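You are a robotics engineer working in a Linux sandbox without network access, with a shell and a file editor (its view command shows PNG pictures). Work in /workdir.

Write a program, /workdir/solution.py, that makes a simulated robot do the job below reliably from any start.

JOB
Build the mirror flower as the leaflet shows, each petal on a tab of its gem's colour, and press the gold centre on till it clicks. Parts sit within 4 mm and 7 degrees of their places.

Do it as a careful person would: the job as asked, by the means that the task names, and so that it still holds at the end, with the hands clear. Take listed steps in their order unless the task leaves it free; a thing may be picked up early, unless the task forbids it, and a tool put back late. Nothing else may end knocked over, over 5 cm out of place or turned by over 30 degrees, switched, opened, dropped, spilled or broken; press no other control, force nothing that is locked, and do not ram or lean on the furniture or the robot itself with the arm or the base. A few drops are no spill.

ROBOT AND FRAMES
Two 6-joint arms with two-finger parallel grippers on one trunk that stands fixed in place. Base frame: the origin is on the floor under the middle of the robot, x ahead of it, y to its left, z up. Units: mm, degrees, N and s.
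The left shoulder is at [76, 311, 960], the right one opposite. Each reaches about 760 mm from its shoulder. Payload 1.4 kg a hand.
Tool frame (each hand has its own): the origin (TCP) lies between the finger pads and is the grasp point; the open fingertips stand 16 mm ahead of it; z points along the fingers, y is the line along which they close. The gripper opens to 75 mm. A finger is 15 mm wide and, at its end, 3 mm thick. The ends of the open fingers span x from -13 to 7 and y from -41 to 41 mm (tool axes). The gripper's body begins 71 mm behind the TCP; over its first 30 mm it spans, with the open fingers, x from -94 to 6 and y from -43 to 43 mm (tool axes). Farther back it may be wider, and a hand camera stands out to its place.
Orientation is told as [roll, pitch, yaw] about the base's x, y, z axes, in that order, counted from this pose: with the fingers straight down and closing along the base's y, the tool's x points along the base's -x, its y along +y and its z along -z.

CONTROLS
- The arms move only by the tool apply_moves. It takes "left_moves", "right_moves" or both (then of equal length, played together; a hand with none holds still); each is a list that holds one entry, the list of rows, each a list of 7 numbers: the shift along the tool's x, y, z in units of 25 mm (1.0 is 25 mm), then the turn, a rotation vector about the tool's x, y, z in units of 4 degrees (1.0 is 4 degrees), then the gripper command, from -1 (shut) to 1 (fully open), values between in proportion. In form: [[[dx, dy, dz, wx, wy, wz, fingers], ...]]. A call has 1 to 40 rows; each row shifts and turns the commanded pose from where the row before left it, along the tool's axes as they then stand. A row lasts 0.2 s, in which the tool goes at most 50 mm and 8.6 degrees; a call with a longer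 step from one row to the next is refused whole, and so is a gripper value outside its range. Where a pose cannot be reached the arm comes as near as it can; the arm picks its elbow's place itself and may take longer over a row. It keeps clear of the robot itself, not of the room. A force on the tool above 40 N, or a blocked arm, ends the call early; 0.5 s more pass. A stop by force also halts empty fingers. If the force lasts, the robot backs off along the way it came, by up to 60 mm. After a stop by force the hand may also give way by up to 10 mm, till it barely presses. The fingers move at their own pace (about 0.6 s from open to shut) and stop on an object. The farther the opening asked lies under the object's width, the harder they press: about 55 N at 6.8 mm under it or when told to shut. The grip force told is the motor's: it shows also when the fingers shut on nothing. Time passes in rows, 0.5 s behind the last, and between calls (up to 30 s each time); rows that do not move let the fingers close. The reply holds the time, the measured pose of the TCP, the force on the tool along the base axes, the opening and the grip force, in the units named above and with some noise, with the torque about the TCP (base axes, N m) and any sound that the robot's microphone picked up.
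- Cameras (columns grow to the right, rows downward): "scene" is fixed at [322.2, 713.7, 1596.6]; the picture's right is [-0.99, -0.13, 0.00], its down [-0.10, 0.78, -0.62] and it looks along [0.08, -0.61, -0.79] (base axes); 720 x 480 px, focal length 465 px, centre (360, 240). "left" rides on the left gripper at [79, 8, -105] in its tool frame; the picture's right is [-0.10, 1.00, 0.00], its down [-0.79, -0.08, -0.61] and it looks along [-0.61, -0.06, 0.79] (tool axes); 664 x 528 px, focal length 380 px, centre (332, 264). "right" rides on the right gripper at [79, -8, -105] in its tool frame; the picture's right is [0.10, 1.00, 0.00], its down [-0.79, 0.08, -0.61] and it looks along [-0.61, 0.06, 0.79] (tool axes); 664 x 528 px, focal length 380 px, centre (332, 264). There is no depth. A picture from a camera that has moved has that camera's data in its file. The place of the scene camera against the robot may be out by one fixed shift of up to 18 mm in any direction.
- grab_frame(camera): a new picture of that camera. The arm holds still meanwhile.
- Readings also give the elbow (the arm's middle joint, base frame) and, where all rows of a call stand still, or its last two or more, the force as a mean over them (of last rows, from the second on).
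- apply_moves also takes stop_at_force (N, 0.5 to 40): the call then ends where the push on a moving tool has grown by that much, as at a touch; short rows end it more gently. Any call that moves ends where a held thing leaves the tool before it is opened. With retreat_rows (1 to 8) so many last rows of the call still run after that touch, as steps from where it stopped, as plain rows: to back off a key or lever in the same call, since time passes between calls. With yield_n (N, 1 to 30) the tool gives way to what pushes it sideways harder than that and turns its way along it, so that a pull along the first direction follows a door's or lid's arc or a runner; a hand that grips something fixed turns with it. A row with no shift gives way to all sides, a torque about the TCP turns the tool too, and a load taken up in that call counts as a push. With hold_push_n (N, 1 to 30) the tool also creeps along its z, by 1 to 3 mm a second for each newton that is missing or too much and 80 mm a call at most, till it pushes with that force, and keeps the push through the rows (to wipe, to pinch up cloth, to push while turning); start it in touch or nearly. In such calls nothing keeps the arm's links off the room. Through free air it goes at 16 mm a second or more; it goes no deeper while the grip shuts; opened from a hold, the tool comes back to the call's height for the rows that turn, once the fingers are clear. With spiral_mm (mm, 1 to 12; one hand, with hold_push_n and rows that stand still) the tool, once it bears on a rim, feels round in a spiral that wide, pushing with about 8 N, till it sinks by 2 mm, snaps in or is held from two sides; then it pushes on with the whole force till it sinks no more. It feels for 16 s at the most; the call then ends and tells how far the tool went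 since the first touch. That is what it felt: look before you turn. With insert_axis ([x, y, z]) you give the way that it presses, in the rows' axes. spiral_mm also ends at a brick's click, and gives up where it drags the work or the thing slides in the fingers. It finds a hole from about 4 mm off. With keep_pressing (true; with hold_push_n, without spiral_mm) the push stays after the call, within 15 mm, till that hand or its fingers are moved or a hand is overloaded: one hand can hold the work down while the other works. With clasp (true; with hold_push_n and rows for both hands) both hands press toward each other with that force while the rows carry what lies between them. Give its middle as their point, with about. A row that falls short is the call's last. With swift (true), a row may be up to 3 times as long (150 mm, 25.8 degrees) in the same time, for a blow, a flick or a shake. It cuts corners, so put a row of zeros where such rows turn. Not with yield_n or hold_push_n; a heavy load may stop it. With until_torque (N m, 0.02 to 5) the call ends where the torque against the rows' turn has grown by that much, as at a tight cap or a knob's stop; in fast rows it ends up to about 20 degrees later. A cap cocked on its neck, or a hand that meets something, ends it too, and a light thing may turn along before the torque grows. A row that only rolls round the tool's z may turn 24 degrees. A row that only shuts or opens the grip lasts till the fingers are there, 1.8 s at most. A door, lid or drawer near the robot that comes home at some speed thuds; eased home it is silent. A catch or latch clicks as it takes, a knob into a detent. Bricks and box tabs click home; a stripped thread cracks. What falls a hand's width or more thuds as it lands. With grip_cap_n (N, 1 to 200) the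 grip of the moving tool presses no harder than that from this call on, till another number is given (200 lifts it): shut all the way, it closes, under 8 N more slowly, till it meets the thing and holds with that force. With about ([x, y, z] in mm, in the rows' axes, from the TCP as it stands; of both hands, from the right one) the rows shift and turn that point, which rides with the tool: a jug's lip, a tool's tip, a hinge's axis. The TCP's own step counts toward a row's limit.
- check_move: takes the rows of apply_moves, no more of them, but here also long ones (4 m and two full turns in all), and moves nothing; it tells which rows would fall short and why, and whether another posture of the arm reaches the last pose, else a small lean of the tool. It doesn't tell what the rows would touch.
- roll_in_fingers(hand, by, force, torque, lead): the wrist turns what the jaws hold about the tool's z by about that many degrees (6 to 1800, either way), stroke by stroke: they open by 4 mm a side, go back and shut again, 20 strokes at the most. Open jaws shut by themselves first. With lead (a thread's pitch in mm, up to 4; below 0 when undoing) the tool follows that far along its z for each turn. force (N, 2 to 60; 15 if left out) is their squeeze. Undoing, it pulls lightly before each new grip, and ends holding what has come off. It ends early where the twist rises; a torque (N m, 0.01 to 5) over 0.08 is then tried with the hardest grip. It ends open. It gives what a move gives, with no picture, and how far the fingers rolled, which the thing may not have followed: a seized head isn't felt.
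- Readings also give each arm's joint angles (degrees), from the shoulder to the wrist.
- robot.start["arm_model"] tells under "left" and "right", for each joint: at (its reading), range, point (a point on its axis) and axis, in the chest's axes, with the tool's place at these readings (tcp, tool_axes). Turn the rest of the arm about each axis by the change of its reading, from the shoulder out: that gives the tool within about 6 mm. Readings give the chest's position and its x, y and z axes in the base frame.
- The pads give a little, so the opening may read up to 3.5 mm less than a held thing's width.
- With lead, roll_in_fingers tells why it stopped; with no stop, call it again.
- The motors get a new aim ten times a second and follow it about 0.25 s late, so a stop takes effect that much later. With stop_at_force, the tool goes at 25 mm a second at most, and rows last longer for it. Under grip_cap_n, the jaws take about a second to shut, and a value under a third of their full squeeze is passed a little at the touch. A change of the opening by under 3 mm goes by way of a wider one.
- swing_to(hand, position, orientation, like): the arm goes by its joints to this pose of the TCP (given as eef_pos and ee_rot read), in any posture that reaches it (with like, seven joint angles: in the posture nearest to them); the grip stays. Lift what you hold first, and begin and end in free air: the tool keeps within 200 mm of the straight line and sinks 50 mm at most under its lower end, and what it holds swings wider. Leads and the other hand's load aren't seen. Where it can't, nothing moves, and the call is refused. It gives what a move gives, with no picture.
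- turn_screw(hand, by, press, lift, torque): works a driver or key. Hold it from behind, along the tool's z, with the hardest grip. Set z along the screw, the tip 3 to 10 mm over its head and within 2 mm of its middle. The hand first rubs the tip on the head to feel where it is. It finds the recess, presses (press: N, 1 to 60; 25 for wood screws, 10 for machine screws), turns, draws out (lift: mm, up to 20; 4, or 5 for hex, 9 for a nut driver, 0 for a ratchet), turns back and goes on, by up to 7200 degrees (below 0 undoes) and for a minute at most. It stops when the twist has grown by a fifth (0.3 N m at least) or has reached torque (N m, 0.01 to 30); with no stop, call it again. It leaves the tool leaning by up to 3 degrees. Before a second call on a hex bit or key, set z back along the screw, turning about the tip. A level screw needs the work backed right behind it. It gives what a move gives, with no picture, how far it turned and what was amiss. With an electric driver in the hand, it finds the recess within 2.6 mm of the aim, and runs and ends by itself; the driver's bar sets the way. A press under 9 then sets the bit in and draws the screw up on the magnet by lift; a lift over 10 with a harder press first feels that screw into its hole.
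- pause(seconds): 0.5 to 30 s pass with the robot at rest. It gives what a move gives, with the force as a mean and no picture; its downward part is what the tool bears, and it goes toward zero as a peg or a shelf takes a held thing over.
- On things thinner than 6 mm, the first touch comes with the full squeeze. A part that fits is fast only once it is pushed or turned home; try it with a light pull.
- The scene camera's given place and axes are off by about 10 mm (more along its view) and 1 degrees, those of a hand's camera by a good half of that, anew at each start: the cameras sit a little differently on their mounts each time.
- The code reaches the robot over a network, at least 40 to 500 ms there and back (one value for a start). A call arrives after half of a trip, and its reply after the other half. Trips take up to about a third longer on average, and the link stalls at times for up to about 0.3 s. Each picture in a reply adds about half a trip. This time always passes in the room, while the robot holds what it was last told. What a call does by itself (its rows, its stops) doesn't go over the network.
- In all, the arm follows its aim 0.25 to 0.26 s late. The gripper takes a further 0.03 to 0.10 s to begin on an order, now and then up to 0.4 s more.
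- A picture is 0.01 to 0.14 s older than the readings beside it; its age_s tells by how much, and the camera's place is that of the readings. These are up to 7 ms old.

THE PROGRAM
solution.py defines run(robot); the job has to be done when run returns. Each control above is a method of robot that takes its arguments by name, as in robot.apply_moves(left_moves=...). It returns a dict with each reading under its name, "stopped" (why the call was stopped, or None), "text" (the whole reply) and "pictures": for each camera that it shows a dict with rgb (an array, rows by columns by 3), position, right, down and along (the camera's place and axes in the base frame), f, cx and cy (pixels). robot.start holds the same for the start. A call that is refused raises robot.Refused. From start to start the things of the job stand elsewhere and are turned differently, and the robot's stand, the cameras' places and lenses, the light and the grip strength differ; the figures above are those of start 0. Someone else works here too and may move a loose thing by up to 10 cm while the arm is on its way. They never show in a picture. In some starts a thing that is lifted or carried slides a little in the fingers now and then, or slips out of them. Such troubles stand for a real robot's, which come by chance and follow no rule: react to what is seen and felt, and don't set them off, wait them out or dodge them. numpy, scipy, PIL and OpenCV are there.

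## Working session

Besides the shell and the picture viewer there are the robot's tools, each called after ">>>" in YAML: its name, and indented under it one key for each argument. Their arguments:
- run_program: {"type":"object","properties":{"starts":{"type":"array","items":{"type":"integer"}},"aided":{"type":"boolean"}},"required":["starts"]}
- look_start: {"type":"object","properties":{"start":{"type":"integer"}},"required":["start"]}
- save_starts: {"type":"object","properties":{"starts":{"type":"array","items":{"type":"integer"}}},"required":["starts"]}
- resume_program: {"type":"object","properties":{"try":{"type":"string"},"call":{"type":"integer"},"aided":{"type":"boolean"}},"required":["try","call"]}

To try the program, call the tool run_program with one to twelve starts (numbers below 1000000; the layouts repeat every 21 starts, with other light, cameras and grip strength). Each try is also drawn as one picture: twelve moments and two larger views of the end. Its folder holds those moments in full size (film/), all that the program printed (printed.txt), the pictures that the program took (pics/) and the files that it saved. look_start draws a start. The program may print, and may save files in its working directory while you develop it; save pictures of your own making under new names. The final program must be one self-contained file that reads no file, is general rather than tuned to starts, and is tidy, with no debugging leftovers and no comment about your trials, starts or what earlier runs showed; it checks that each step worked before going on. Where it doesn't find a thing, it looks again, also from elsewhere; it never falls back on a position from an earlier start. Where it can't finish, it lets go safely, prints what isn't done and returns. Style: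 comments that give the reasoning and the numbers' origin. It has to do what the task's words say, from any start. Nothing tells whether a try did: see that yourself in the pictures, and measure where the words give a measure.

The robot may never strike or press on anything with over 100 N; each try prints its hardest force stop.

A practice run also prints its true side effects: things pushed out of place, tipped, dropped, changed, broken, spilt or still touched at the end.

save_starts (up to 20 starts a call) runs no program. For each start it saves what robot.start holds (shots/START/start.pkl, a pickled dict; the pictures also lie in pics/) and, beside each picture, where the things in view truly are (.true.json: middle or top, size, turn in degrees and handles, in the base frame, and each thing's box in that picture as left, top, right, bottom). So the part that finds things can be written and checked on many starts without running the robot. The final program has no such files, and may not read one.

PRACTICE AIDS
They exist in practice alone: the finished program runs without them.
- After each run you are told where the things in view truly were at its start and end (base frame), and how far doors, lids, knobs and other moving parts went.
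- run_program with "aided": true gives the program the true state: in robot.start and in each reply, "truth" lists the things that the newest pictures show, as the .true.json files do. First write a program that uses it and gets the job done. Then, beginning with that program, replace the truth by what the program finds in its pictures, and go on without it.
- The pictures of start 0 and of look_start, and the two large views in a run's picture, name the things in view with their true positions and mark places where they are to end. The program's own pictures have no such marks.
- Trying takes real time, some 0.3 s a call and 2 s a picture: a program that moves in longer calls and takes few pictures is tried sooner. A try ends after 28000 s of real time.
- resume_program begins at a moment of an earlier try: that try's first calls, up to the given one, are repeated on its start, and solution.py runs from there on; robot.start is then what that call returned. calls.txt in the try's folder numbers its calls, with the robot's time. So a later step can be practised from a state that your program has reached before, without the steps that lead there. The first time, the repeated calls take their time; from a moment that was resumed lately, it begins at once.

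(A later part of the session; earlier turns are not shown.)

```bash
cd /workdir; cat src/c_vision.py src/d_arm.py
```

```text
# ---------------------------------------------------------------------------------------------
# Vision: known shapes are laid over a picture and drawn to the edges in it.
# ---------------------------------------------------------------------------------------------

LINEAR = ((np.arange(256) / 255) ** 2.2).astype(np.float32)
MAT_COLOUR = np.array([.39, 1, .66])   # in linear light in which the marble is white
# The least step across an edge, as a share of the brightness there, that isn't grain or shading.
LEAST_STEP = {"red": .08, "blue": .06, "gold": .3, "wood": .05, "grey": .25, "white": .15,
              "black": .3}

Fit = namedtuple("Fit", "pose cov hits seen")


def white_balance(rgb):
    """Gains that give the green mat its known colour, or None if it isn't in view."""
    image = cv2.blur(LINEAR[rgb], (3, 3))
    r, g, b = image.transpose(2, 0, 1)
    mat = (g * g > 2.6 * r * b) & (g > 1.15 * r) & (g > .8 * b) & (g > .03)
    if mat.sum() < 3000:
        return None
    return np.float32(MAT_COLOUR / np.median(image[mat] / g[mat][:, None], 0))


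def sample(image, uv):
    flat = np.float32(uv).reshape(len(uv), -1, 2)
    values = cv2.remap(image, flat, None, cv2.INTER_LINEAR, borderMode=cv2.BORDER_REPLICATE)
    return values.reshape(uv.shape[:-1])


class Picture:
    """All poses given to a picture are in its camera's frame."""

    def __init__(self, shot, gains):
        self.rgb = shot["rgb"]
        self.focal = shot["f"]
        self.middle = np.array([shot["cx"], shot["cy"]]) - .5
        self.size = np.array(self.rgb.shape[1::-1])
        image = LINEAR[self.rgb]
        # Clipped highlights are white already: the gains would tint them.
        clipped = np.clip((image.max(2, keepdims=True) - .8) * 5, 0, 1)
        image = image * (gains + (1 - gains) * clipped)
        r, g, b = image.transpose(2, 0, 1)
        low, self.light = np.minimum(np.minimum(r, g), b), np.maximum(np.maximum(r, g), b)
        self.maps = {"red": r - (g + b) / 2, "blue": b - (r + g) / 2, "gold": r - 4 * b,
                     "wood": r - b, "grey": 2 * low - self.light, "white": low,
                     "black": -self.light}
        # The petals are both grey and speckled; mat and table aren't grey, and marble is smooth.
        level = np.log(self.light + .02)
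        speckle = cv2.blur(abs(level - cv2.blur(level, (5, 5))), (5, 5))
        grey = cv2.blur((self.maps["grey"] / (self.light + .02)).clip(-.1, .4), (3, 3))
        self.glitter = np.minimum(2 * grey + .2, speckle / .08)
        r, g, b = cv2.GaussianBlur(image, (0, 0), .7).transpose(2, 0, 1)
        self.patches = {"red": np.maximum(g, b) < .38 * r - .004, "blue": r + g < b - .008,
                        "gold": (b < .2 * r - .002) & (g > .38 * r)}
        self.hidden = np.zeros(r.shape, bool)

    def project(self, P):
        return P[..., :2] / np.maximum(P[..., 2:], 1) * self.focal + self.middle

    def shows(self, P, border=4):
        uv = self.project(P)
        inside = (P[..., 2] > 20) & (uv > border).all(-1) & (uv < self.size - 1 - border).all(-1)
        u, v = np.moveaxis(np.int32(np.where(inside[..., None], uv, 0).round()), -1, 0)
        return inside & ~self.hidden[v, u]

    def on_level(self, camera, uv, z):
        """Where the rays through these pixels meet the height z, for a camera at that pose."""
        rays = np.c_[(uv - self.middle) / self.focal, np.ones(len(uv))] @ camera[:3, :3].T
        return camera[:3, 3] + rays * (z - camera[2, 3]) / np.minimum(rays[:, 2:], -1e-3)

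    def rim(self, T, shape):
        if shape.kind != "solid":
            return shape.points
        uv = np.float32(self.project(put(T, shape.points)))
        return shape.points[cv2.convexHull(uv, returnPoints=False)[:, 0]]

    def mask(self, T, shape, grow=2):
        uv = np.int32(self.project(put(T, self.rim(T, shape))).clip(-2e4, 2e4).round())
        painted = np.zeros(self.hidden.shape, np.uint8)
        cv2.fillPoly(painted, [uv], 1)
        cv2.polylines(painted, [uv], True, 1, 2 * grow + 1)
        return painted > 0

    def hide(self, T, shapes):
        for shape in shapes:
            self.hidden |= self.mask(T, shape, 4)

    def blobs(self, colour):
        """Middles and widths of the patches of a colour."""
        stats = cv2.connectedComponentsWithStats(np.uint8(self.patches[colour] & ~self.hidden))[2]
        stats = stats[1:][stats[1:, 4] >= 12]
        return stats[:, :2] + (stats[:, 2:4] - 1) / 2, stats[:, 2:4].max(1)

    def tinted(self, T, shape):
        """The share of a shape's place that has its colour; 0 if it is mostly out of view."""
        if self.shows(put(T, shape.points)).mean() < .6:
            return 0
        return self.patches[shape.colour][self.mask(T, shape, 0) & ~self.hidden].mean()

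    def marks(self, T, shape):
        """Points 3 pixels apart on a shape's rim, clear of corners, and the rim's normals."""
        X = self.rim(T, shape)
        P = put(T, X)
        run = np.roll(self.project(P), -1, 0) - self.project(P)
        length = np.maximum(np.linalg.norm(run, axis=1), 1e-9)
        way = run / length[:, None]
        ahead = (P[:, 2] > 20) & (np.roll(P[:, 2], -1) > 20) & (length < 1500)
        ends = np.r_[0, np.cumsum(length * ahead)]
        along = np.arange(1.5, ends[-1], 3)
        a = np.searchsorted(ends, along) - 1
        b, along = (a + 1) % len(X), along - ends[a]
        corner = (way * np.roll(way, 1, 0)).sum(1) < .85
        points = X[a] + (X[b] - X[a]) * (along / length[a])[:, None]
        keep = ~(corner[a] & (along < 1.5)) & ~(corner[b] & (length[a] - along < 1.5))
        keep &= self.shows(put(T, points))
        out = np.sign(np.cross(P, np.roll(P, -1, 0)).sum(0) @ P.mean(0))
        out *= -1 if shape.kind == "hole" else 1
        return points[keep], way[a[keep]][:, ::-1] * [out, -out]

    def steps(self, colour, uv, normals, reach):
        """How far along each normal the colour ends, and how clearly."""
        d = np.arange(-reach - 3, reach + 3.01, .5)
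        sideways = np.arange(-1, 2)[:, None] * (normals[:, ::-1] * [1, -1])[:, None, None]
        grid = uv[:, None, None] + d[:, None, None] * normals[:, None, None] + sideways
        x = np.arange(-5, 6) * .5
        kernel = -x * np.exp(-x * x / 2)
        windows = np.lib.stride_tricks.sliding_window_view
        step = windows(sample(self.maps[colour], grid).mean(2), 11, 1) @ kernel / kernel[:5].sum()
        share = step / (windows(sample(self.light, grid[:, :, 1]), 11, 1).mean(2) + .02)
        before, here, after, d = step[:, :-2], step[:, 1:-1], step[:, 2:], d[6:-6]
        clarity = np.minimum(share[:, 1:-1], 1) * (here >= before) * (here >= after)
        best = np.arange(len(uv)), np.argmax(clarity * np.exp(-.5 * (d / reach) ** 2), 1)
        bend = np.minimum(before - 2 * here + after, -1e-9)[best]
        return d[best[1]] + np.clip((before - after)[best] / bend / 4, -.5, .5), clarity[best]

    def edges(self, T, shapes, reach, covers):
        """Rim points with the edges found for them. A solid or a cover hides what is lower."""
        blinds = [(s, self.mask(T, s), s.points[:, 2].max() - .3)
                  for s in [*shapes, *covers] if s.kind == "solid"]
        found = []
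        for n, shape in enumerate(shapes):
            X, normals = self.marks(T, shape)
            uv = self.project(put(T, X))
            u, v = np.int32(uv.round()).T
            free = np.ones(len(X), bool)
            for other, mask, top in blinds:
                if other is not shape:
                    free &= ~mask[v, u] | (X[:, 2] > top)
            if free.any():
                X, normals, uv = X[free], normals[free], uv[free]
                d, clarity = self.steps(shape.colour, uv, normals, reach)
                found.append((X, normals, uv + normals * d[:, None],
                              clarity > LEAST_STEP[shape.colour], np.full(len(X), n)))
        return [np.concatenate(column) for column in zip(*found)]

    def fit(self, shapes, guess, sigma, reaches, pivot=(0, 0, 0), covers=()):
        """The pose near `guess` (spread `sigma`, about `pivot`) that lays the shapes on their
        edges, sought within each of `reaches` pixels in turn. Tells for each shape how many of
        its rim points were in view and how many of them lie on an edge."""
        C, T = shift(*pivot), guess
        # Blur moves the edges of faces and of solids by a fraction of a pixel each: fit that too.
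        prior, bloom = np.diag(1 / np.r_[sigma, .25, .25] ** 2), np.zeros(2)
        solid = np.array([s.kind == "solid" for s in shapes])
        for reach in reaches:
            found = self.edges(T, shapes, reach, covers)
            if not found:
                return Fit(guess, np.diag(np.square(sigma)), *np.zeros((2, len(shapes))))
            X, normals, uv, clear, which = found
            kinds = np.c_[solid[which], ~solid[which]] * 1.
            for scale in np.maximum(reach / np.array([2, 2, 4, 4, 4]), .5):
                P = put(T, X)
                miss = ((uv - self.project(P)) * normals).sum(1) - kinds @ bloom
                pull = np.c_[normals, -(normals * P[:, :2]).sum(1) / P[:, 2]]
                pull = pull * self.focal / P[:, 2:] @ T[:3, :3]
                J = np.c_[np.radians(np.cross(X - pivot, pull)), pull, kinds]
                # Neighbouring points share their errors, so each counts as thrice as uncertain.
                weight = clear / (1 + (miss / scale) ** 2) ** 2 / (3 * scale) ** 2
                cov = np.linalg.inv(J.T @ (J * weight[:, None]) + prior)
                off = np.r_[untwist(inv(guess @ C) @ T @ C), bloom]
                step = cov @ (J.T @ (weight * miss) - prior @ off)
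                T, bloom = T @ C @ twist(step) @ inv(C), bloom + step[6:]
        hits = np.bincount(which, clear & (abs(miss) < 1), len(shapes))
        return Fit(T, cov[:6, :6], hits, np.bincount(which, minlength=len(shapes)))


def share(fit, which=slice(None)):
    """The share of the rim points in view that lie on an edge."""
    return np.sum(fit.hits[which]) / max(np.sum(fit.seen[which]), 10)


# ---------------------------------------------------------------------------------------------
# The arms. Their joints are soft springs with friction, so they are steered joint by joint.
# The figures are degrees from the shoulder to the wrist, measured from readings and pictures.
# ---------------------------------------------------------------------------------------------

FRICTION = np.array([.42, 1.75, .85, 1.15, 1.05, .72])   # a moving joint trails by this much
DROOP = np.array([0, .3, .1, 0, 0, 0])                   # reading less command without friction
PLAY = np.array([.45, .06, .02, .05, .13, .07])          # the link trails this share further
SCATTER = np.array([.1, .2, .3, .2, .1, .1])             # of where a joint comes to rest
MID_POSTURE = np.array([30, 45, 75, 40, 90, 0])
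# How far these may be out: each joint's zero, its gain (a radian), the shoulder's place, and the
# fingers' pose on the wrist.
ARM_ERRORS = np.r_[[1.5] * 5, 2.5, [.6] * 6, 3, 3, 1, [.3] * 3, [.8] * 3]
SHOULDER_DIP = np.eye(6)[1]
FULL_OPENING = 75


class Trouble(Exception):
    """A step didn't work out."""


class Arm:
    def __init__(self, robot, name, errors):
        self.robot, self.name, self.side = robot, name, 1 if name == "left" else -1
        self.errors = errors             # kept up to date by the calibration
        self.aperture = FULL_OPENING     # the opening asked for
        self.gains = np.ones(3, np.float32)
        self.sticking = {way: 1.25 * FRICTION for way in (1, -1)}   # see nudge
        self.snapped = False             # whether a catch was heard to take
        self.read(robot.start)
        self.command = self.q.copy()
        shot = robot.start["pictures"][name]
        axes = Rotation.from_matrix(np.c_[shot["right"], shot["down"], shot["along"]])
        self.mount = inv(forward(self.side, self.q)) @ pose(axes.as_matrix(), shot["position"])

    def call(self, control, **arguments):
        try:
            self.read(control(**arguments))
        except self.robot.Refused as refusal:
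            raise Trouble(f"the {self.name} arm refused a move: {refusal}")
        if self.reply["stopped"] or "out of reach" in self.reply["text"]:
            raise Trouble(f"the {self.name} arm fell short: {self.reply['stopped'] or 'no reach'}")

    def read(self, reply):
        """The pose is told more finely than the joint angles, so these are worked out from it."""
        roll, pitch, yaw = reply[self.name + "_ee_rot"]
        T = shift(*reply[self.name + "_eef_pos"]) @ rz(yaw) @ ry(pitch) @ rx(roll) @ DOWN
        self.q = np.delete(reply[self.name + "_joint angles"], 2)
        finer = backward(self.side, T)
        if abs(finer - self.q).max() < .5:
            self.q = finer
        self.opening = reply[self.name + "_width"]
        self.snapped |= any(line.startswith("heard") and ("snap" in line or "click" in line)
                            for line in reply.get("text", "").splitlines())
        self.reply = reply

    def misreading(self, q, errors):
        return errors[:6] + errors[6:12] * np.radians(q - MID_POSTURE)

    def links(self, errors=None):
        """The angles at which the links truly stand."""
        errors = self.errors if errors is None else errors
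        lag = np.clip(self.q - self.command, -1.3 * FRICTION, 1.3 * FRICTION)
        return self.q + self.misreading(self.q, errors) + PLAY * lag

    def tool(self, links=None, errors=None):
        """The true pose of the fingers."""
        errors = self.errors if errors is None else errors
        links = self.links(errors) if links is None else links
        return shift(*errors[12:15]) @ forward(self.side, links) @ twist(errors[15:])

    def camera(self, errors=None):
        return self.tool(errors=errors) @ self.mount

    def solve(self, T):
        return backward(self.side, shift(*-self.errors[12:15]) @ T @ inv(twist(self.errors[15:])))

    def centred(self, links):
        """The command that would give these link angles if there were no friction."""
        return links - self.misreading(links, self.errors) - DROOP

    def swing(self, T):
        """Go to a pose as the readings have it. Rows are steps from the last command, so this is
        also the way to know the command again after the robot has changed it by itself."""
        yaw, pitch, roll = Rotation.from_matrix((T @ DOWN)[:3, :3]).as_euler("ZYX", degrees=True)
        self.command = backward(self.side, T)
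        self.call(self.robot.swing_to, hand=self.name, position=T[:3, 3].tolist(),
                  orientation=[roll, pitch, yaw], like=np.insert(self.command, 2, 0).tolist())

    def play(self, commands, **options):
        """One row for each set of joint commands, or more where a step is too long for a row."""
        rows, last = [], self.command
        for command in commands:
            step = untwist(inv(forward(self.side, last)) @ forward(self.side, command))
            parts = int(max(np.linalg.norm(step[:3]) / 8, np.linalg.norm(step[3:]) / 45)) + 1
            rows += list(np.linspace(last, command, parts + 1)[1:])
            last = command
        for first in range(0, len(rows), 40):
            batch = [self.command, *rows[first:first + 40]]
            poses = [forward(self.side, q) for q in batch]
            steps = [untwist(inv(A) @ B) for A, B in zip(poses, poses[1:])]
            grip = 2 * self.aperture / FULL_OPENING - 1
            moves = [[np.r_[s[3:] / 25, s[:3] / 4, grip].tolist() for s in steps]]
            self.call(self.robot.apply_moves, **{self.name + "_moves": moves}, **options)
            self.command = batch[-1]

    def follow(self, path, rest=3):
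        """Take the links along a path, each command leading its joint by the friction."""
        last, most = self.links(), FRICTION * (1 + PLAY)
        lead, commands = np.clip(self.command - self.centred(last), -most, most), []
        for links in path:
            lead = np.clip(lead + 6 * (links - last), -most, most)
            commands.append(self.centred(links) + lead)
            last = links
        self.play(commands + commands[-1:] * rest)

    def polar(self, T):
        v, heading = T[:3, 3] - shoulder(self.side), heading_of(T)
        return np.r_[bearing(v), np.hypot(*v[:2]), v[2], wrap(heading - bearing(v)),
                     untwist(inv(hand(heading, 0)) @ T)[:3]]

    def move(self, *goals, pace=40, rest=3):
        """Go through these poses, easing in and out, at up to `pace` mm a row. The way is an arc
        about the shoulder, on which the hand keeps its height and what it holds stays level."""
        path, start = [], self.tool()
        for goal in goals:
            a, b = self.polar(start), self.polar(goal)
            turn = max(abs(self.solve(goal) - self.solve(start)).max(),
                       np.linalg.norm(untwist(inv(start) @ goal)[:3]))
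            rows = int(1.6 * max(np.linalg.norm((goal - start)[:3, 3]), 5 * turn) / pace) + 2
            for t in (1 - np.cos(np.linspace(0, np.pi, rows + 1)[1:])) / 2:
                swing, r, z, twisted, *lean = a + t * (b - a)
                path.append(self.solve(shift(*shoulder(self.side)) @ rz(swing) @ shift(r, 0, z)
                                       @ hand(twisted, 0) @ twist(np.r_[lean, 0, 0, 0])))
            start = goal
        self.follow(path, rest)

    def miss(self, goal, point, links=None):
        """The turn and the shift at a point of the tool that are left to the goal (base axes)."""
        T = self.tool(links)
        return np.r_[untwist(goal @ inv(T))[:3], put(goal, point) - put(T, point)]

    def nudge(self, goal, point, weights):
        """One small correction toward a weighted miss below 1; False if none is needed or none
        would help.

        A joint that is eased out of its friction jumps by half a degree. A pulse of two rows
        moves it more finely: by about what the pulse has over a threshold, which differs from
        joint to joint and is learnt from each pulse. Each joint that moves adds its scatter, so
        the set with the least expected miss is taken."""
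        links = self.links()
        miss = weights @ self.miss(goal, point)
        if abs(miss).max() < 1:
            return False
        J = -weights @ slopes_of(lambda a: self.miss(goal, point, a), links)
        options = []
        for used in itertools.product((0, 1), repeat=6):
            A = J * used
            change = np.linalg.solve(A.T @ A + .3 * np.eye(6), A.T @ miss)
            noise = np.square(A * np.hypot(SCATTER, .25 * change)).sum()
            options.append((np.square(miss - A @ change).sum() + noise, change))
        change = min(options, key=lambda option: option[0])[1]
        if not change.any():
            return False
        if abs(change / FRICTION).max() > 1.3:
            self.follow([links + change * t for t in (.3, .6, .85, 1)])
            return True
        held, way = self.q - DROOP, np.sign(change)
        threshold = np.where(way > 0, self.sticking[1], -self.sticking[-1])
        pulse = np.where(way, held + threshold + 1.1 * change, self.command)
        stay = np.where(way, held + change + .5 * FRICTION * way, self.command)
        self.play([pulse, pulse, stay, stay])
        short = change - (self.links() - links)
        note("pulse", change=change, short=short)
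        for sign in 1, -1:
            self.sticking[sign] = np.clip(self.sticking[sign] + .7 * sign * short * (way == sign),
                                          .6 * FRICTION, 2 * FRICTION)
        return True

    def settle(self, goal, point, weights, tries):
        for _ in range(tries):
            if not self.nudge(goal, point, weights):
                break

    def dip(self, point):
        """How a point of the tool moves for each degree that the shoulder alone lowers it."""
        return put(self.tool(self.links() + SHOULDER_DIP), point) - put(self.tool(), point)

    def sink(self, entry, point, depth):
        """Lower a point of the tool past its height at `entry`, and on by `depth`.

        The first 4 mm past it are the shoulder's alone: friction holds the other joints, so they
        add no scatter. The rest is straight down, while the wrist circles a little beyond its
        friction, which lets a hole slide down its post, or find it if it has come down beside."""
        turn = SHOULDER_DIP * (self.miss(entry, point)[5] - 4) / self.dip(point)[2]
        start = np.where(SHOULDER_DIP, self.q - DROOP + FRICTION, self.command)
        commands = [start + turn * t for t in (0, .35, .7, 1, 1, 1)]
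        down = self.solve(shift(z=4 - depth) @ entry) - self.solve(entry)
        lead = FRICTION * [0, 1, np.sign(down[2]), 0, 0, 0]
        for n, size in enumerate([1, 1.2, 1.4, 1.6, 1.8, 2, 2, 2, 2, 2, 2, 1.5, 1, 0, 0]):
            circle = size * FRICTION * [0, 0, 0, -np.cos(n), np.sin(n), 0]
            commands.append(self.centred(self.links() + turn + down * min((n + 1) / 4, 1))
                            + lead + circle)
        self.play(commands)

    def rise(self, height):
        """Go straight up from wherever a stop or a push has left the arm, and know it again."""
        self.command = self.q.copy()
        start = forward(self.side, self.q)
        try:
            self.play([backward(self.side, shift(z=z) @ start) for z in np.linspace(0, height, 7)])
        except Trouble:
            pass   # the swing below starts from wherever this has ended
        self.swing(forward(self.side, self.q.clip(LOWEST, HIGHEST)))
        self.play([self.command] * 2)

    def grip(self, aperture, rows=3):
        self.aperture = aperture
        self.play([self.command] * rows)

    def look(self, masked=True):
        shot = self.robot.grab_frame(camera=self.name)["pictures"][self.name]
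        picture = Picture(shot, self.gains)
        if masked:
            picture.hide(inv(self.mount), [finger(1, self.opening), finger(-1, self.opening), PALM])
        return picture

    def find_fingers(self):
        """Each camera sits up to 13 mm off its stated place; its view of the fingers tells where
        it is. Also takes the camera's white balance. False if the fingers don't show clearly."""
        picture = self.look(masked=False)
        gains = white_balance(picture.rgb)
        picture.hidden[385:] = True   # below this the palm is behind the fingers
        fingers, lens = [finger(side, self.opening) for side in (1, -1)], self.mount[:3, 3]
        rough = [picture.fit(fingers, inv(shift(0, y, z) @ self.mount), [.1] * 3 + [8] * 3,
                             (30, 15, 8, 4), lens) for y in (-7, 0, 7) for z in (-8, 8)]
        place = inv(max(rough, key=lambda fit: fit.hits.sum()).pose)[:3, 3]
        fit = picture.fit(fingers, inv(pose(self.mount[:3, :3], place)), [.4] * 3 + [3] * 3,
                          (3, 2, 2), place)
        if gains is None or share(fit) < .7:
            return False
        self.gains, self.mount = gains, inv(fit.pose)
        return True


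class Calibration:
    """A Kalman filter over the disc's pose and both arms' errors, fed by pictures of the disc."""

    def __init__(self):
        # The disc lies level somewhere ahead, at about the height of a work table.
        self.state = np.r_[500, 0, 758, 0, np.zeros(2 * len(ARM_ERRORS))]
        self.cov = np.diag(np.r_[200, 200, 15, 90, ARM_ERRORS, ARM_ERRORS] ** 2)

    @staticmethod
    def span(name):
        return np.arange(len(ARM_ERRORS)) + 4 + len(ARM_ERRORS) * (name == "right")

    def errors(self, name):
        span = self.span(name)
        return self.state[span[0]:span[-1] + 1]

    def disc(self, state=None):
        state = self.state if state is None else state
        return shift(*state[:3]) @ rz(state[3])

    def learn(self, arm, fit):
        """Take in where a picture shows the disc, unless that is at odds with all seen so far."""
        used = np.r_[0:4, self.span(arm.name)]
        state = self.state.copy()

        def miss(x):
            return untwist(inv(fit.pose) @ inv(arm.camera(x[4:])) @ self.disc(x))

        for _ in range(3):
            H = np.zeros((6, len(state)))
            H[:, used] = slopes_of(miss, state[used])
            joints = H[:, used[4:10]] * .06   # what the model leaves unexplained at each joint
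            noise = fit.cov + joints @ joints.T + np.diag([.08] * 3 + [.25] * 3) ** 2
            weight = np.linalg.inv(H @ self.cov @ H.T + noise)
            surprise = H @ (state - self.state) - miss(state[used])
            gain = self.cov @ H.T @ weight
            state = self.state + gain @ surprise
        self.surprise = surprise @ weight @ surprise
        if self.surprise > 80:
            return False
        self.state[:], self.cov = state, self.cov - gain @ H @ self.cov
        return True
```

```bash
cd /workdir; cat src/e_bench.py
```

```text
# ---------------------------------------------------------------------------------------------
# What lies where.
# ---------------------------------------------------------------------------------------------

Part = namedtuple("Part", "kind pose")
# A part that lies over the mat's edge or on the tabs is tilted by up to some 25 degrees.
TILTS = np.array([rz(way) @ ry(tilt) @ rz(-way) for tilt in (12, 24) for way in range(0, 360, 45)])


def knob(part):
    return put(part.pose, KNOB[part.kind])


def apart(A, B, point):
    """The turn, and the shift at a point of a part, that take it from one pose to the other."""
    return untwist(inv(A @ shift(*point)) @ B @ shift(*point))


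def spot_disc(picture, camera, known):
    """Fit the disc where the red and blue patches form its ring of tabs; None if they don't.
    The ring looks the same every 72 degrees: the turn nearest to the known one is taken."""
    spots = [picture.on_level(camera, picture.blobs(colour)[0], known[2, 3] + POST[colour] / 2)
             for colour in ("red", "blue")]
    if min(map(len, spots)) < 2:
        return None
    tabs = np.array([shape.points.mean(0) for shape in DISC[:10]])

    def matches(T):
        at = put(T, tabs)[:, None, :2]
        return sum(np.exp(-np.square(at[c::2] - spots[c][:, :2]).sum(2).min(1) / 50).sum()
                   for c in (0, 1))

    T = max((shift(*red[:2], known[2, 3]) @ rz(angle) @ shift(x=-SLOT)
             for red in spots[0] for angle in range(0, 360, 6)), key=matches)
    if matches(T) < 3.5:
        return None
    T = T @ rz(72 * round(wrap(bearing(known[:, 0]) - bearing(T[:, 0])) / 72))
    fit = picture.fit(DISC, inv(camera) @ T, [3, 3, 3, 15, 15, 15], (16, 10, 6, 3, 2, 2))
    return fit if share(fit) > .55 else None


def turned_to_match(picture, camera, kind, at, tilts):
    """For each tilt, the pose with the knob at this point in which a petal's outline best parts
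    its glitter from the plainer things around it. The best match comes first."""
    turns = np.array([rz(angle) @ shift(*-np.array(KNOB[kind])) for angle in range(0, 360, 6)])
    poses = shift(*at) @ tilts[:, None] @ turns
    if kind == "gold":
        return poses[:, 0]
    rim, match = outline(kind, PLATE), 0
    for scale, sign in (.8, 1), (1.25, -1):
        band = rim.mean(0) + (rim - rim.mean(0)) * scale
        P = np.stack([put(inv(camera) @ poses, point) for point in band], 2)
        glitter = (sample(picture.glitter, picture.project(P)) - .5) * picture.shows(P)
        match += sign * glitter.sum(2)
    return poses[range(len(tilts)), match.argmax(1)][np.argsort(-match.max(1))]


def is_found(fit, least=.45):
    """False sightings get a share of 0.15 to 0.35. True ones get 0.55 and more on the mat, but on
    the flower only those edges of a petal show that have its dark side below them."""
    return share(fit) > least and fit.hits.sum() > 25


def best_fit(fits, enough):
    """Fits are made one by one, the likeliest first, till one has that share. A later one has to
    have clearly more hits to be taken."""
    best = None
    for fit in fits:
        best = fit if best is None or fit.hits.sum() > 1.08 * best.hits.sum() else best
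        if share(best) > enough:
            break
    return best


class Bench:
    """The loose parts and the filled seats. The mat lies square to the robot, about the disc."""

    def __init__(self, calibration):
        self.disc = calibration.disc
        self.loose, self.filled = [], set()
        self.fastened = False   # a picture can't tell whether the centre has snapped on

    def parts(self, kind):
        return [part for part in self.loose if part.kind == kind]

    def forget(self, *parts):
        self.loose = [other for other in self.loose if all(other is not part for part in parts)]

    def seated(self):
        return [Part(KIND_OF[k], self.disc() @ SEATS[k]) for k in self.filled]

    def free_seats(self, kind):
        return [k for k, other in enumerate(KIND_OF) if other == kind and k not in self.filled]

    def find_disc(self, picture, camera, also=()):
        """Fit the disc where it is known to be; parts on it hide the feet of the tabs."""
        covers = [shape._replace(points=put(SEATS[k], shape.points))
                  for k in self.filled.union(also) for shape in BULK[KIND_OF[k]]]
        fit = best_fit((picture.fit(DISC, inv(camera) @ self.disc(), [.5, .5, .5, 3, 3, 3], reaches,
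                                    covers=covers)
                        for reaches in ((8, 4, 2, 2), (20, 12, 8, 4, 2, 2))), .65)
        note("find_disc", fit=tuple(fit), change=untwist(inv(self.disc()) @ camera @ fit.pose))
        return fit

    def tinted_seats(self, picture, camera):
        """The seats that show the colour of their part's knob."""
        return {k for k, kind in enumerate(KIND_OF)
                if picture.tinted(inv(camera) @ self.disc() @ SEATS[k], PART[kind][0]) > .2}

    def observe_seats(self, picture, camera):
        """A seat is filled once its part is seen within 3 mm and 5 degrees of it, a petal with
        the tab standing out of its slot. Disc and part are measured in the same picture."""
        likely = self.tinted_seats(picture, camera) - self.filled
        if not likely:
            return
        disc = self.find_disc(picture, camera, likely)
        for k in likely if is_found(disc) else ():
            kind, seat = KIND_OF[k], disc.pose @ SEATS[k]
            fit = picture.fit(PART[kind], seat, [2] * 6, (8, 5, 3, 2, 2), HOLE[kind])
            off = apart(seat, fit.pose, HOLE[kind])
            fast = (self.fastened if kind == "gold" else
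                    picture.tinted(disc.pose, tab(k, SEAT[kind] + PLATE + 1)) > .5)
            note("seated", k=k, fit=tuple(fit), off=off, knob=share(fit, 0), tab=kind == "gold" or picture.tinted(disc.pose, tab(k, SEAT[kind] + PLATE + 1)))
            if (fast and is_found(fit, .3) and share(fit, 0) > .3
                    and np.linalg.norm(off[:3]) < 5 and np.linalg.norm(off[3:]) < 3):
                self.filled.add(k)

    def observe(self, picture, camera):
        """Bring all this up to date with a picture; returns the loose parts that it shows."""
        self.observe_seats(picture, camera)
        shown = []
        for kind in NAME:
            known = self.parts(kind)
            gone = [part for part in known
                    if picture.shows(put(inv(camera) @ part.pose, PART[kind][0].points)).all()]
            for uv, width in zip(*picture.blobs(kind)):
                old, new = self.explain(picture, camera, kind, uv, width)
                gone = [part for part in gone if part is not old]
                if new:
                    shown.append(new)
                    self.forget(old)
            self.forget(*gone)
        for part in shown + self.seated():
            self.forget(*[other for other in self.parts(part.kind)
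                          if np.linalg.norm(knob(other) - knob(part)) < 30])
        self.loose += shown
        return shown

    def explain(self, picture, camera, kind, uv, width):
        """For a patch of colour: the known loose part that it may belong to, and the loose part
        whose fit explains it. Either may be None."""
        disc = self.disc()

        def knob_over(level):
            return picture.on_level(camera, uv[None], level + KNOB[kind][2])[0]

        def off_ray(point):
            return np.linalg.norm(np.cross(point - camera[:3, 3], ray / np.linalg.norm(ray)))

        at = knob_over(disc[2, 3] + MAT)
        ray = at - camera[:3, 3]
        doubt = .05 * np.linalg.norm(ray)   # a ray may be out by up to 3 degrees
        old = min((part for part in self.parts(kind) if off_ray(knob(part)) < 10 + doubt),
                  key=lambda part: off_ray(knob(part)), default=None)
        fixed = [knob(part) for part in self.seated() if part.kind == kind]
        fixed += [put(disc, tab.points.mean(0)) for tab in DISC if tab.colour == kind]
        size = width * (ray @ camera[:3, 2]) / picture.focal / KNOB_WIDTH[kind]
        # The leaflet behind the mat has gems printed on it.
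        if (not .6 < size < 1.8 or at[0] > disc[0, 3] + 260
                or any(off_ray(point) < max(doubt, 10) for point in fixed)):
            return old, None
        def guesses():
            if old:
                yield shift(*knob_over(knob(old)[2] - KNOB[kind][2]) - knob(old)) @ old.pose
            # A part that has fallen on the flower may lie at any height up to the tabs' tops.
            levels = (MAT, TABLE) if gap(shift(*at), disc) > 160 else (MAT, 3, 10, 18)
            for tilts, z in itertools.product((np.eye(4)[None], TILTS), levels):
                yield from turned_to_match(picture, camera, kind, knob_over(disc[2, 3] + z),
                                           tilts)[:12 // len(levels)]

        fit = best_fit((picture.fit(PART[kind], inv(camera) @ guess, [6, 6, 6, 5, 5, 4],
                                    (12, 8, 5, 3, 2, 2), KNOB[kind]) for guess in guesses()), .7)
        note("blob", kind=kind, at=at, size=size, fit=tuple(fit), knob=share(fit, 0), tint=picture.tinted(fit.pose, PART[kind][0]), slope=slope(camera @ fit.pose), z=(camera @ fit.pose @ shift(*KNOB[kind]))[2, 3] - disc[2, 3], far=gap(shift(*at), disc))
        found = is_found(fit) and picture.tinted(fit.pose, PART[kind][0]) > .33
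        return old, Part(kind, camera @ fit.pose) if found else None
```

```bash
cd /workdir; cat src/f_plan.py
```

```text
# ---------------------------------------------------------------------------------------------
# Which hand takes which part where. A wrist turns by only 113 degrees each way, and a far place
# needs leaning fingers, so some parts are first set down on the mat and gripped anew.
# ---------------------------------------------------------------------------------------------

OPENING = {"red": 40, "blue": 40, "gold": 72}
# The fingertips' height on a held part: just clear of a petal's plate, and for the centre high
# enough to clear the blue tabs.
TIP_HEIGHT = {"red": PLATE + 1, "blue": PLATE + 1, "gold": 5}
PAD = np.array([1.5, 0, 10])                  # the point between the pads that meets the knob
TIPS = np.array([(6.9, 0, 14.4), (-3.9, 0, 13.8)])
TURNS = range(-165, 180, 30)                  # the pads lie on two of the gem's twelve flats
LEANS = (0, 10, 20, 25, 30, 35, 40, 45, 50, 60)
# With more lean than this against a held part, the camera sees it too flat to place it by, and
# comes too low. The greater leans serve to fetch a part that lies far off or tilted away.
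STEEPEST = 45
# To reach a far seat, a petal may go on tip first, tilted so much. Its tab is then 5 mm into the
# slot when the tip touches down, and let go it drops home.
TIP_FIRST = 10
# The corners of the gripper's body and of the wrist's motor, in the tool's frame.
KNUCKLES = [(-94, -43, -71), (-94, 43, -71), (-130, -30, -166), (-130, 30, -166), (95, 0, -105)]

# `goal` is in the disc's frame, and `seat` is None for a spot on the mat.
Carry = namedtuple("Carry", "arm part grasp goal seat")


def grasp(kind, turn, lean):
    """The tool's pose in the frame of the part that it holds."""
    T = hand(turn, lean)
    lowest = put(T, TIPS - PAD)[:, 2].min()
    return shift(KNOB[kind][0], 0, TIP_HEIGHT[kind] - lowest) @ T @ shift(*-PAD)


def footprint(kind):
    """Points on a part's rim."""
    return rings([(27, 0)], 12) if kind == "gold" else outline(kind, 0)[::3]


def laying(kind, grip):
    """The tool's pose, from a spot on the mat, at which it lays a part down there. A part that is
    held at too great a lean goes down edge first."""
    tool = grip @ ry(max(180 - slope(grip) - STEEPEST, 0))
    return shift(z=-put(tool @ inv(grip), footprint(kind))[:, 2].min()) @ tool


class Planner:
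    def __init__(self, arms, bench):
        self.arms, self.bench = arms, bench
        self.failed = []   # tool poses at which a step went wrong

    def obstacles(self):
        """Upright cylinders: the middle of the top and the radius."""
        disc = self.bench.disc()
        posts = [(put(disc, (0, 0, 0)), DISC_RADIUS + 18),   # with the cleats that hold it
                 (put(disc, (0, 0, POST["gold"])), 8)]
        posts += [(put(disc @ rz(36 * k), (SLOT, 0, POST[KIND_OF[k]])), 9) for k in range(10)]
        for kind, T in self.bench.loose + self.bench.seated():
            posts.append((put(T, KNOB[kind]) + (0, 0, 6), KNOB_WIDTH[kind] / 2))
        return posts

    def strain(self, arm, kind, tools, care=.4, least=3):
        """The cost of each of these tool poses: more near a joint's limit, endless where the arm
        has less room than `least` or the hand would touch something. An elbow bent by less than
        60 degrees trembles as the arm moves; `care` is how much that counts."""
        middle, links = self.bench.disc()[:3, 3], arm.solve(tools)
        reached = room(links) >= least
        cost = np.where(reached, 3 / np.clip(room(links), 1, 15) - .2, np.inf)
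        cost += care * (np.maximum(60 - links[..., 2], 0) / 20) ** 2
        tools = tools[reached]
        # The camera is a cube of 24 mm behind its lens, and comes low when the fingers lean.
        camera = put(tools, put(arm.mount, (0, 0, -10))) - (0, 0, 17)
        probes = [(camera, 20)] + [(put(tools, (1.5, side * (OPENING[kind] / 2 + 2), 12)), 6)
                                   for side in (1, -1)]
        clear = camera[:, 2] > middle[2] + MAT + PLATE
        for (top, radius), (at, size) in itertools.product(self.obstacles(), probes):
            clear &= (np.hypot(*(at - top)[:, :2].T) > radius + size) | (at[:, 2] > top[2])
        # The leaflet stands behind the middle of the mat and leans back by 20 degrees.
        for knuckle in KNUCKLES:
            x, y, z = (put(tools, knuckle) - middle).T
            clear &= (x < MAT_REACH[1, 0] + .36 * (z - TABLE)) | (abs(y - 55) > 300)
        cost[reached] += np.where(clear, 0, np.inf) + sum(
            (np.linalg.norm((tools - T)[:, :3] * [100, 100, 0, 1], axis=(1, 2)) < 35) * .6
            for T in self.failed)
        return cost

    def spots(self, kind):
        """Poses in which such a part would lie on the mat, 20 mm or more from everything else."""
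        disc, rim = self.bench.disc(), footprint(kind)
        turned = [rz(a) @ shift(x=-KNOB[kind][0]) for a in range(0, 360, 30)]
        places = [shift(*disc[:3, 3] + (x, y, MAT))
                  for x in range(-140, 100, 35) for y in range(-360, 361, 40)]
        poses = (np.array(places)[:, None] @ np.array(turned)).reshape(-1, 4, 4)
        rims = np.stack([put(poses, point)[:, :2] for point in rim], 1)
        local = rims - disc[:2, 3]
        free = ((local > MAT_REACH[0] + 8) & (local < MAT_REACH[1] - 8)).all((1, 2))
        free &= np.linalg.norm(local, axis=2).min(1) > DISC_RADIUS + 18 + 15
        for other in self.bench.loose:
            taken = put(other.pose, footprint(other.kind))[:, :2]
            free[free] = np.linalg.norm(rims[free, :, None] - taken, axis=3).min((1, 2)) > 22
        return poses[free]

    def next_carry(self, kind):
        """The first step of the cheapest way to fill the free seats of a kind, or None."""
        parts, seats = self.bench.parts(kind), self.bench.free_seats(kind)
        if not parts:
            return None
        disc, spots = self.bench.disc(), self.spots(kind)
        # The ways to meet a seat, and what they cost. The centre is round, so any turn will do.
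        if kind == "gold":
            manners, extra = [rz(a) for a in range(0, 360, 30)], 0
        else:
            manners, extra = [np.eye(4), shift(SLOT) @ ry(-TIP_FIRST) @ shift(-SLOT)], [0, 3]
        ends = disc @ np.array(SEATS)[seats, None] @ np.array(manners)
        turns, leans = np.array(list(itertools.product(TURNS, LEANS))).T
        G = np.array([grasp(kind, *angles) for angles in zip(turns, leans)])
        laid = np.array([laying(kind, T) for T in G])
        grips, costs, at_part, at_spot, at_end = [], [], [], [], []
        for arm in self.arms:
            grips += [(arm, T) for T in G]
            # The camera sees best with upright fingers and the slot before them.
            costs += list(1 + (leans / 40) ** 4 + (kind != "gold") * (turns / 150) ** 4)
            at_part.append(self.strain(arm, kind, np.array([p.pose for p in parts]) @ G[:, None]))
            at_spot.append(self.strain(arm, kind, spots @ laid[:, None], least=10))
            at_end.append(self.strain(arm, kind, ends @ G[:, None, None], care=2) + extra)
            at_end[-1][leans > STEEPEST] = np.inf
        at_part, at_spot, at_end = map(np.concatenate, (at_part, at_spot, at_end))
        costs = np.array(costs)[:, None]
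        # For each grip and seat, the cost from holding the part to having it there, by way of
        # up to two spots. A lean matters more at the seat than on the mat.
        direct = at_end.min(2) + 2 * costs - 1
        onward = direct
        for _ in range(2):
            lying = (at_spot[:, :, None] + onward[:, None]).min(0)
            staged = (at_spot + costs)[:, :, None] + lying
            onward = np.minimum(direct, staged.min(1, initial=np.inf))
        ways = at_part[:, :, None] + onward[:, None]
        totals = ways.min(0)
        pairs = [(p, s) for p, s in zip(*linear_sum_assignment(np.minimum(totals, 1e3)))
                 if np.isfinite(totals[p, s])]
        if not pairs:
            return None
        # First goes a part that has fallen on the flower; then the seat that needs the most lean,
        # while no gem is in the camera's way; else the easiest.
        fallen = [gap(part.pose @ shift(*HOLE[kind]), disc) < DISC_RADIUS for part in parts]
        hard = direct.min(0) * (direct.min(0) > 3)
        p, s = max(pairs, key=lambda pair: (fallen[pair[0]], hard[pair[1]], -totals[pair]))
        g = ways[:, p, s].argmin()
        if direct[g, s] <= onward[g, s]:
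            goal, seat = ends[s, at_end[g, s].argmin()], seats[s]
        else:
            goal, seat = spots[staged[g, :, s].argmin()], None
        return Carry(grips[g][0], parts[p], grips[g][1], inv(disc) @ goal, seat)
```

```bash
cd /workdir; cat src/g_job.py; cat src/dev.py
```

```text
# ---------------------------------------------------------------------------------------------
# The job.
# ---------------------------------------------------------------------------------------------

TRAVEL = 75   # the tool's height over the disc on its way: a held part clears the peg by 30 mm
CARRIES = 12  # the most for one kind of part: five seats, each with a new grip and two mishaps
# Views of the disc that set the joints far apart: distance, height, twist and lean of the hand.
DISC_VIEWS = [(30, 150, 0, 0), (10, 110, 50, 10), (10, 80, 85, 0), (20, 100, 0, 30),
              (10, 110, -50, 10), (10, 80, -85, 0)]
# Places to look at on an arm's side, from the disc's middle, and the hand's twist for each.
SURVEY = [(0, 300, 0), (40, 330, 22), (60, 220, -15), (-70, 430, 0), (-70, 170, 0), (170, 330, 0),
          (130, 130, 15), (0, 0, 0), (-60, -40, 25), (30, 560, 0)]
# Degrees and mm to which the fingers are set over a knob, and a hole over its post.
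ROUGH = np.array([2.5, 2.5, 3, 1.7, 1.7, 4])
FINE = np.array([2, 2, 1.3, .8, .8, 2])


def facing(arm, target, distance, height, twisted=0, lean=0):
    """A pose that looks at the target from the shoulder's side, drawn in till it is in reach."""
    heading = bearing(target - shoulder(arm.side)) + twisted
    T = shift(*target) @ rz(heading) @ shift(-distance, 0, height) @ hand(0, lean)
    inward = (shoulder(arm.side) - T[:3, 3])[:2]
    poses = [shift(*inward * t) @ T for t in np.arange(0, .7, .02)]
    return next((T for T in poses if room(arm.solve(T)) > 8), poses[0])


class Job:
    def __init__(self, robot):
        self.robot, self.calibration = robot, Calibration()
        self.arms = [Arm(robot, name, self.calibration.errors(name)) for name in ("left", "right")]
        self.bench = Bench(self.calibration)
        self.planner = Planner(self.arms, self.bench)
        self.disc = self.calibration.disc
        self.arm = None    # the one that is out over the table
        self.held = None   # the part in its fingers, with its pose in the tool's frame

    # ---- getting about ----

    @staticmethod
    def parked(arm):
        return shift(250, 470 * arm.side, 940) @ hand(20 * arm.side, 0)

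    def travel(self, goal):
        level = self.disc()[2, 3] + TRAVEL
        start = self.arm.tool()
        above = [shift(z=level - T[2, 3]) @ T for T in (start, goal) if T[2, 3] < level - 8]
        self.arm.move(*above, goal)

    def use(self, arm):
        """One arm works at a time, while the other waits well off to its side."""
        if self.arm not in (None, arm):
            self.arm.aperture = FULL_OPENING
            self.travel(self.parked(self.arm))
        self.arm = arm

    # ---- looking ----

    def calibrate(self, arm):
        """Find the camera on the hand, the disc on the table and the errors of the arm."""
        self.use(arm)
        for distance, twisted in itertools.product((230, 130, 320), (0, 25, -25)):
            arm.move(facing(arm, self.disc()[:3, 3], distance, 200, twisted))
            if arm.find_fingers() and self.learn_disc():
                break
        else:
            raise Trouble(f"the {arm.name} camera doesn't find the disc")
        good = 0
        for view in DISC_VIEWS:
            arm.move(facing(arm, self.disc()[:3, 3], *view))
            good += self.learn_disc()
        if good < 3:
            raise Trouble(f"the {arm.name} camera doesn't show the disc well enough")

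    def learn_disc(self):
        fit = spot_disc(self.arm.look(), self.arm.camera(), self.disc())
        ok = fit is not None and self.calibration.learn(self.arm, fit)
        note("disc", ok=ok, share=fit and share(fit), surprise=fit and self.calibration.surprise)
        return ok

    def look(self):
        shown = self.bench.observe(self.arm.look(), self.arm.camera())
        note("look", shown=[tuple(p) for p in shown], camera=self.arm.camera(), disc=self.disc(), mount=self.arm.mount, gains=self.arm.gains, filled=set(self.bench.filled))
        return shown

    def survey(self, arm, x, y, twisted):
        self.use(arm)
        arm.aperture = 0   # shut fingers hide the least
        self.travel(facing(arm, self.disc()[:3, 3] + (x, y * arm.side, 0), 170, 250, twisted, 15))
        self.look()

    def look_at(self, place, *view):
        self.travel(facing(self.arm, np.r_[place[:2], self.disc()[2, 3]], *view))
        self.arm.grip(0)
        self.look()

    def look_back(self, twisted=0):
        """Look from higher up at the place under the hand."""
        self.look_at(self.arm.tool()[:3, 3], 15, 140, twisted, 10)

    def search(self, kind):
        """Look from one place after another till a part is known for each free seat of a kind."""
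        for views in SURVEY[1:3] + SURVEY[:1], SURVEY[3:]:
            for arm in sorted(self.arms, key=lambda arm: arm is not self.arm):
                for view in views:
                    if len(self.bench.parts(kind)) >= len(self.bench.free_seats(kind)):
                        return
                    self.survey(arm, *view)

    def inspect(self):
        """After each layer, see that all that was put on is still at its place."""
        unseen = set(self.bench.filled)
        for twisted in 0, 50, -50:
            self.arm.aperture = FULL_OPENING
            self.travel(facing(self.arm, self.disc()[:3, 3], -20, 170, twisted, 5))
            unseen -= self.bench.tinted_seats(self.arm.look(), self.arm.camera())
            note("inspect", unseen=set(unseen))
            if not unseen:
                break
        self.bench.filled -= unseen

    def find_held(self, picture, known=True):
        """Fit the held part, and mask it out of the picture. Where its pose in the fingers is
        known already, that stands unless another fits clearly better, as it does after a slide."""
        arm, (kind, held) = self.arm, self.held
        if arm.opening < KNOB_WIDTH[kind] - 6:
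            raise Trouble(f"a {NAME[kind]} has slipped out of the fingers")
        C, guess = shift(*KNOB[kind]), inv(arm.mount) @ held
        stayed = picture.fit(PART[kind], guess, [.15] * 3 + [.07] * 3, (2, 2), KNOB[kind])
        turns = np.eye(4), rz(15), rz(-15), ry(12), ry(-12), rx(12), rx(-12)
        fit = best_fit((picture.fit(PART[kind], guess @ C @ turn @ inv(C), [4, 4, 6, 3, 3, 3],
                                    reaches, KNOB[kind])
                        for turn in turns for reaches in ((6, 3, 2, 2), (18, 12, 8, 5, 3, 2, 2))), .6)
        note("held", kind=kind, fit=tuple(fit), stayed=share(stayed), change=apart(guess, fit.pose, KNOB[kind]), mount=arm.mount)
        if known and fit.hits.sum() < 1.15 * stayed.hits.sum():
            fit = stayed
        if not is_found(fit, .33):
            raise Trouble(f"the {NAME[kind]} in the fingers doesn't show clearly")
        self.held = Part(kind, arm.mount @ fit.pose)
        picture.hide(fit.pose, BULK[kind])

    def sight(self, goal):
        """The tool pose that would put the held part at its goal on the disc. Part and disc come
        from one picture, so the arm's errors drop out."""
        picture = self.arm.look()
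        self.find_held(picture)
        fit = self.bench.find_disc(picture, self.arm.camera())
        if not is_found(fit):
            raise Trouble("the tabs don't show clearly")
        self.calibration.learn(self.arm, fit)
        return self.arm.camera() @ fit.pose @ goal @ inv(self.held.pose)

    # ---- handling ----

    def pick(self, carry):
        """Grip a part by its knob; False if it no longer lies where the plan has it."""
        arm, (kind, lying) = carry.arm, carry.part
        arm.aperture, arm.snapped = OPENING[kind], False
        self.travel(shift(z=40) @ lying @ carry.grasp)
        near = [part for part in self.look() if part.kind == kind
                and abs(apart(lying, part.pose, KNOB[kind])).max() < 14]
        if not near:
            self.bench.forget(carry.part)
            return False
        goal = near[0].pose @ carry.grasp
        if room(arm.solve(goal)) < 1:
            return False
        arm.move(shift(z=16) @ goal, pace=12)
        arm.settle(shift(z=16) @ goal, PAD, np.diag(1 / ROUGH), tries=3)
        # A petal's plate stops the soft arm at the right height.
        arm.move(shift(z=0 if kind == "gold" else -1.5) @ goal, pace=8)
        held = inv(arm.tool()) @ near[0].pose
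        note("down", miss=arm.miss(goal, PAD))
        arm.grip(0)
        self.bench.forget(near[0])
        if abs(arm.opening - KNOB_WIDTH[kind]) > 5:
            arm.grip(OPENING[kind])
            raise Trouble(f"the fingers missed a {NAME[kind]}")
        # The closing fingers centre the knob.
        self.held = Part(kind, shift(y=-put(held, KNOB[kind])[1]) @ held)
        arm.move(shift(z=50) @ arm.tool(), pace=20)
        return True

    def let_go(self):
        self.arm.grip(KNOB_WIDTH[self.held.kind] + 15)
        self.held = None

    def set_down(self, spot):
        """Lay the held part on the mat."""
        arm, (kind, held) = self.arm, self.held
        tool = spot @ laying(kind, inv(held))
        self.travel(shift(z=15) @ tool)
        arm.move(shift(z=-2) @ tool, pace=8)
        self.let_go()
        self.bench.loose.append(Part(kind, spot))
        arm.move(shift(z=42) @ arm.tool(), pace=20)

    def poise(self, goal):
        """Hold the part's hole 4 mm over its post, on the arc on which the shoulder will lower it.
        Returns the tool's pose where the two meet."""
        arm, kind = self.arm, self.held.kind
        # A petal that bears on its tab's roof pushes the soft wrist outward, so aim a little short.
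        outward = (arm.tool()[:3, 3] - shoulder(arm.side))[:2]
        short = .5 * (kind != "gold") * outward / np.linalg.norm(outward)
        for look in range(5):
            entry = shift(*-short, POST[kind] - SEAT[kind]) @ self.sight(goal)
            if room(arm.solve(entry)) <= 0 or 180 - slope(entry) > STEEPEST + TIP_FIRST + 5:
                raise Trouble(f"a {NAME[kind]} has turned too far in the fingers")
            hole = put(self.held.pose, HOLE[kind])
            dip = arm.dip(hole)
            poised = arm.tool(arm.solve(entry) + SHOULDER_DIP * 4 / dip[2])
            # To be too high or too low along that arc hardly matters.
            weights = np.diag(1 / FINE)
            weights[3:5, 5] = -dip[:2] / dip[2] / FINE[3:5]
            miss = arm.miss(poised, hole)
            note("poise", miss=miss, weighted=weights @ miss)
            if abs(weights @ miss).max() < 1.3 + .15 * look:
                break
            if abs(miss).max() > 4.5:
                arm.move(poised, pace=8)
            arm.settle(poised, hole, weights, tries=4)
        return entry

    def thread(self, goal):
        """Lower the held part's hole over its post."""
        arm, kind = self.arm, self.held.kind
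        post = POST[kind] - SEAT[kind]
        self.travel(shift(z=post + 14) @ self.disc() @ goal @ inv(self.held.pose))
        for _ in range(3):
            entry, hole = self.poise(goal), put(self.held.pose, HOLE[kind])
            # The soft arm turns the 6 mm too many into a push of a newton or two.
            arm.sink(entry, hole, post + 6)
            note("sunk", left=arm.miss(shift(z=-post) @ entry, hole))
            if arm.miss(entry, hole)[5] > 3.5:
                return
            arm.move(shift(z=14) @ entry, pace=8)
        raise Trouble(f"a {NAME[kind]} won't go over its post")

    def press(self):
        """Push the centre straight down, harder each time, till it snaps."""
        arm = self.arm
        down = (arm.tool()[:3, :3].T @ (0, 0, -1)).tolist()
        for push, wiggle in (12, {}), (18, {}), (26, {}), (26, {"spiral_mm": 2}):
            if not arm.snapped:
                arm.play([arm.command] * 12, hold_push_n=push, insert_axis=down, **wiggle)
                note("push", push=push, snapped=arm.snapped, force=arm.reply[arm.name + "_ft_force"])
        if not arm.snapped:
            raise Trouble("the centre didn't snap on")
        self.bench.fastened = True

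    def carry(self, carry):
        self.use(carry.arm)
        note("carry", text=f"{carry.arm.name} {carry.part.kind} {knob(carry.part)} -> {carry.seat} turn {wrap(heading_of(carry.grasp)):.0f} lean {180 - slope(carry.grasp):.0f} tilt {slope(carry.goal):.0f}/{slope(carry.part.pose):.0f}")
        if not self.pick(carry):
            return
        if carry.seat is None:
            return self.set_down(self.disc() @ carry.goal)
        self.find_held(self.arm.look(), known=False)
        self.thread(carry.goal)
        if carry.part.kind == "gold":
            self.press()
            self.let_go()
            self.arm.rise(45)
        else:
            self.let_go()
            self.arm.move(shift(z=45) @ self.arm.tool(), pace=20)
        self.look()
        for twisted in 0, 40:
            if carry.seat not in self.bench.filled:
                self.look_back(twisted)

    def get_clear(self):
        """Rise from wherever a step went wrong, and lay down what is still held."""
        arm = self.arm
        if self.held and self.held.kind == "gold" and arm.snapped:
            self.bench.fastened = True
            self.let_go()
        arm.rise(np.clip(self.disc()[2, 3] + TRAVEL - arm.tool()[2, 3], 0, 60))
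        if self.held and arm.opening > KNOB_WIDTH[self.held.kind] - 6:
            spots = self.planner.spots(self.held.kind)
            tools = spots @ laying(self.held.kind, inv(self.held.pose))
            way = np.linalg.norm((tools - arm.tool())[:, :3, 3], axis=1)
            self.set_down(spots[np.argmin(self.planner.strain(arm, self.held.kind, tools)
                                          + way / 500)])
        self.held = None

    def insist(self, step, *arguments, tries=4):
        """Take a step, and after a trouble get clear and take it again."""
        for attempt in range(tries):
            try:
                if attempt:
                    self.get_clear()
                return step(*arguments)
            except Trouble as trouble:
                print("Trouble:", trouble)
        raise Trouble(f"{tries} troubles in a row")

    def advance(self, kind):
        """Carry one part of a kind, or once its seats are all filled, check them."""
        self.search(kind)
        if self.bench.free_seats(kind):
            carry = self.planner.next_carry(kind)
            if not carry:
                for part in self.bench.parts(kind):   # a far view may have misled
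                    self.use(self.arms[int(knob(part)[1] < 0)])
                    self.look_at(knob(part), 60, 140, 0, 25)
                raise Trouble(f"no {NAME[kind]} is found that can be brought to a free seat")
            try:
                self.carry(carry)
            except Trouble as trouble:
                print("Trouble:", trouble)
                self.planner.failed.append(self.arm.tool())
                self.insist(self.get_clear)
                self.look_back()
        if not self.bench.free_seats(kind):
            self.inspect()

    def leave(self):
        if self.held:
            self.get_clear()
        self.use(None)

    def work(self):
        for arm in self.arms:
            self.arm = arm
            self.insist(arm.swing, self.parked(arm))
        for arm in self.arms[::-1]:
            self.insist(self.calibrate, arm, tries=2)
            self.insist(self.survey, arm, *SURVEY[0])
        for kind in NAME:
            for _ in range(CARRIES):
                if self.bench.free_seats(kind):
                    self.insist(self.advance, kind, tries=3)
            if self.bench.free_seats(kind):
                raise Trouble(f"{CARRIES} carries weren't enough")


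def run(robot):
    job = Job(robot)
    for step in job.work, lambda: job.insist(job.leave):
        try:
            step()
        except Trouble as trouble:
            print("Gave up:", trouble)
    missing = [f"{len(seats)} x {NAME[kind]}" for kind in NAME
               if (seats := job.bench.free_seats(kind))]
    print("Not seen in place: " + ", ".join(missing) if missing else "The flower is built.")


# ---- development wrapper (not part of the final program) ----
import pickle, time, traceback
np.set_printoptions(precision=2, suppress=True, linewidth=200)
def _bare(o):
    return {**o, "pictures": {c: {k: v for k, v in p.items() if k != "rgb"} for c, p in (o.get("pictures") or {}).items()}}
class _Logged:
    def __init__(s, robot):
        s._r = robot; s.start = robot.start; s.Refused = robot.Refused; s.log = [("start", {}, _bare(robot.start))]
    def __getattr__(s, name):
        def call(**kw):
            try: o = getattr(s._r, name)(**kw)
            except s.Refused as e:
                s.log.append((name, kw, {"refused": str(e)})); raise
            s.log.append((name, kw, _bare(o))); return o
        return call
NOTES = []
def note(tag, **kw):
    NOTES.append((tag, len(_R.log) - 1 if hasattr(_R, "log") else 0, kw))
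_main = run
def run(robot):
    global _R
    _R = _Logged(robot); t = time.time()
    try: _main(_R)
    except Exception: traceback.print_exc(file=__import__("sys").stdout)
    finally:
        print("calls", len(_R.log), "real", round(time.time() - t), "cpu", round(time.process_time()))
        with open("log.pkl", "wb") as f: pickle.dump((_R.log, NOTES), f)
```

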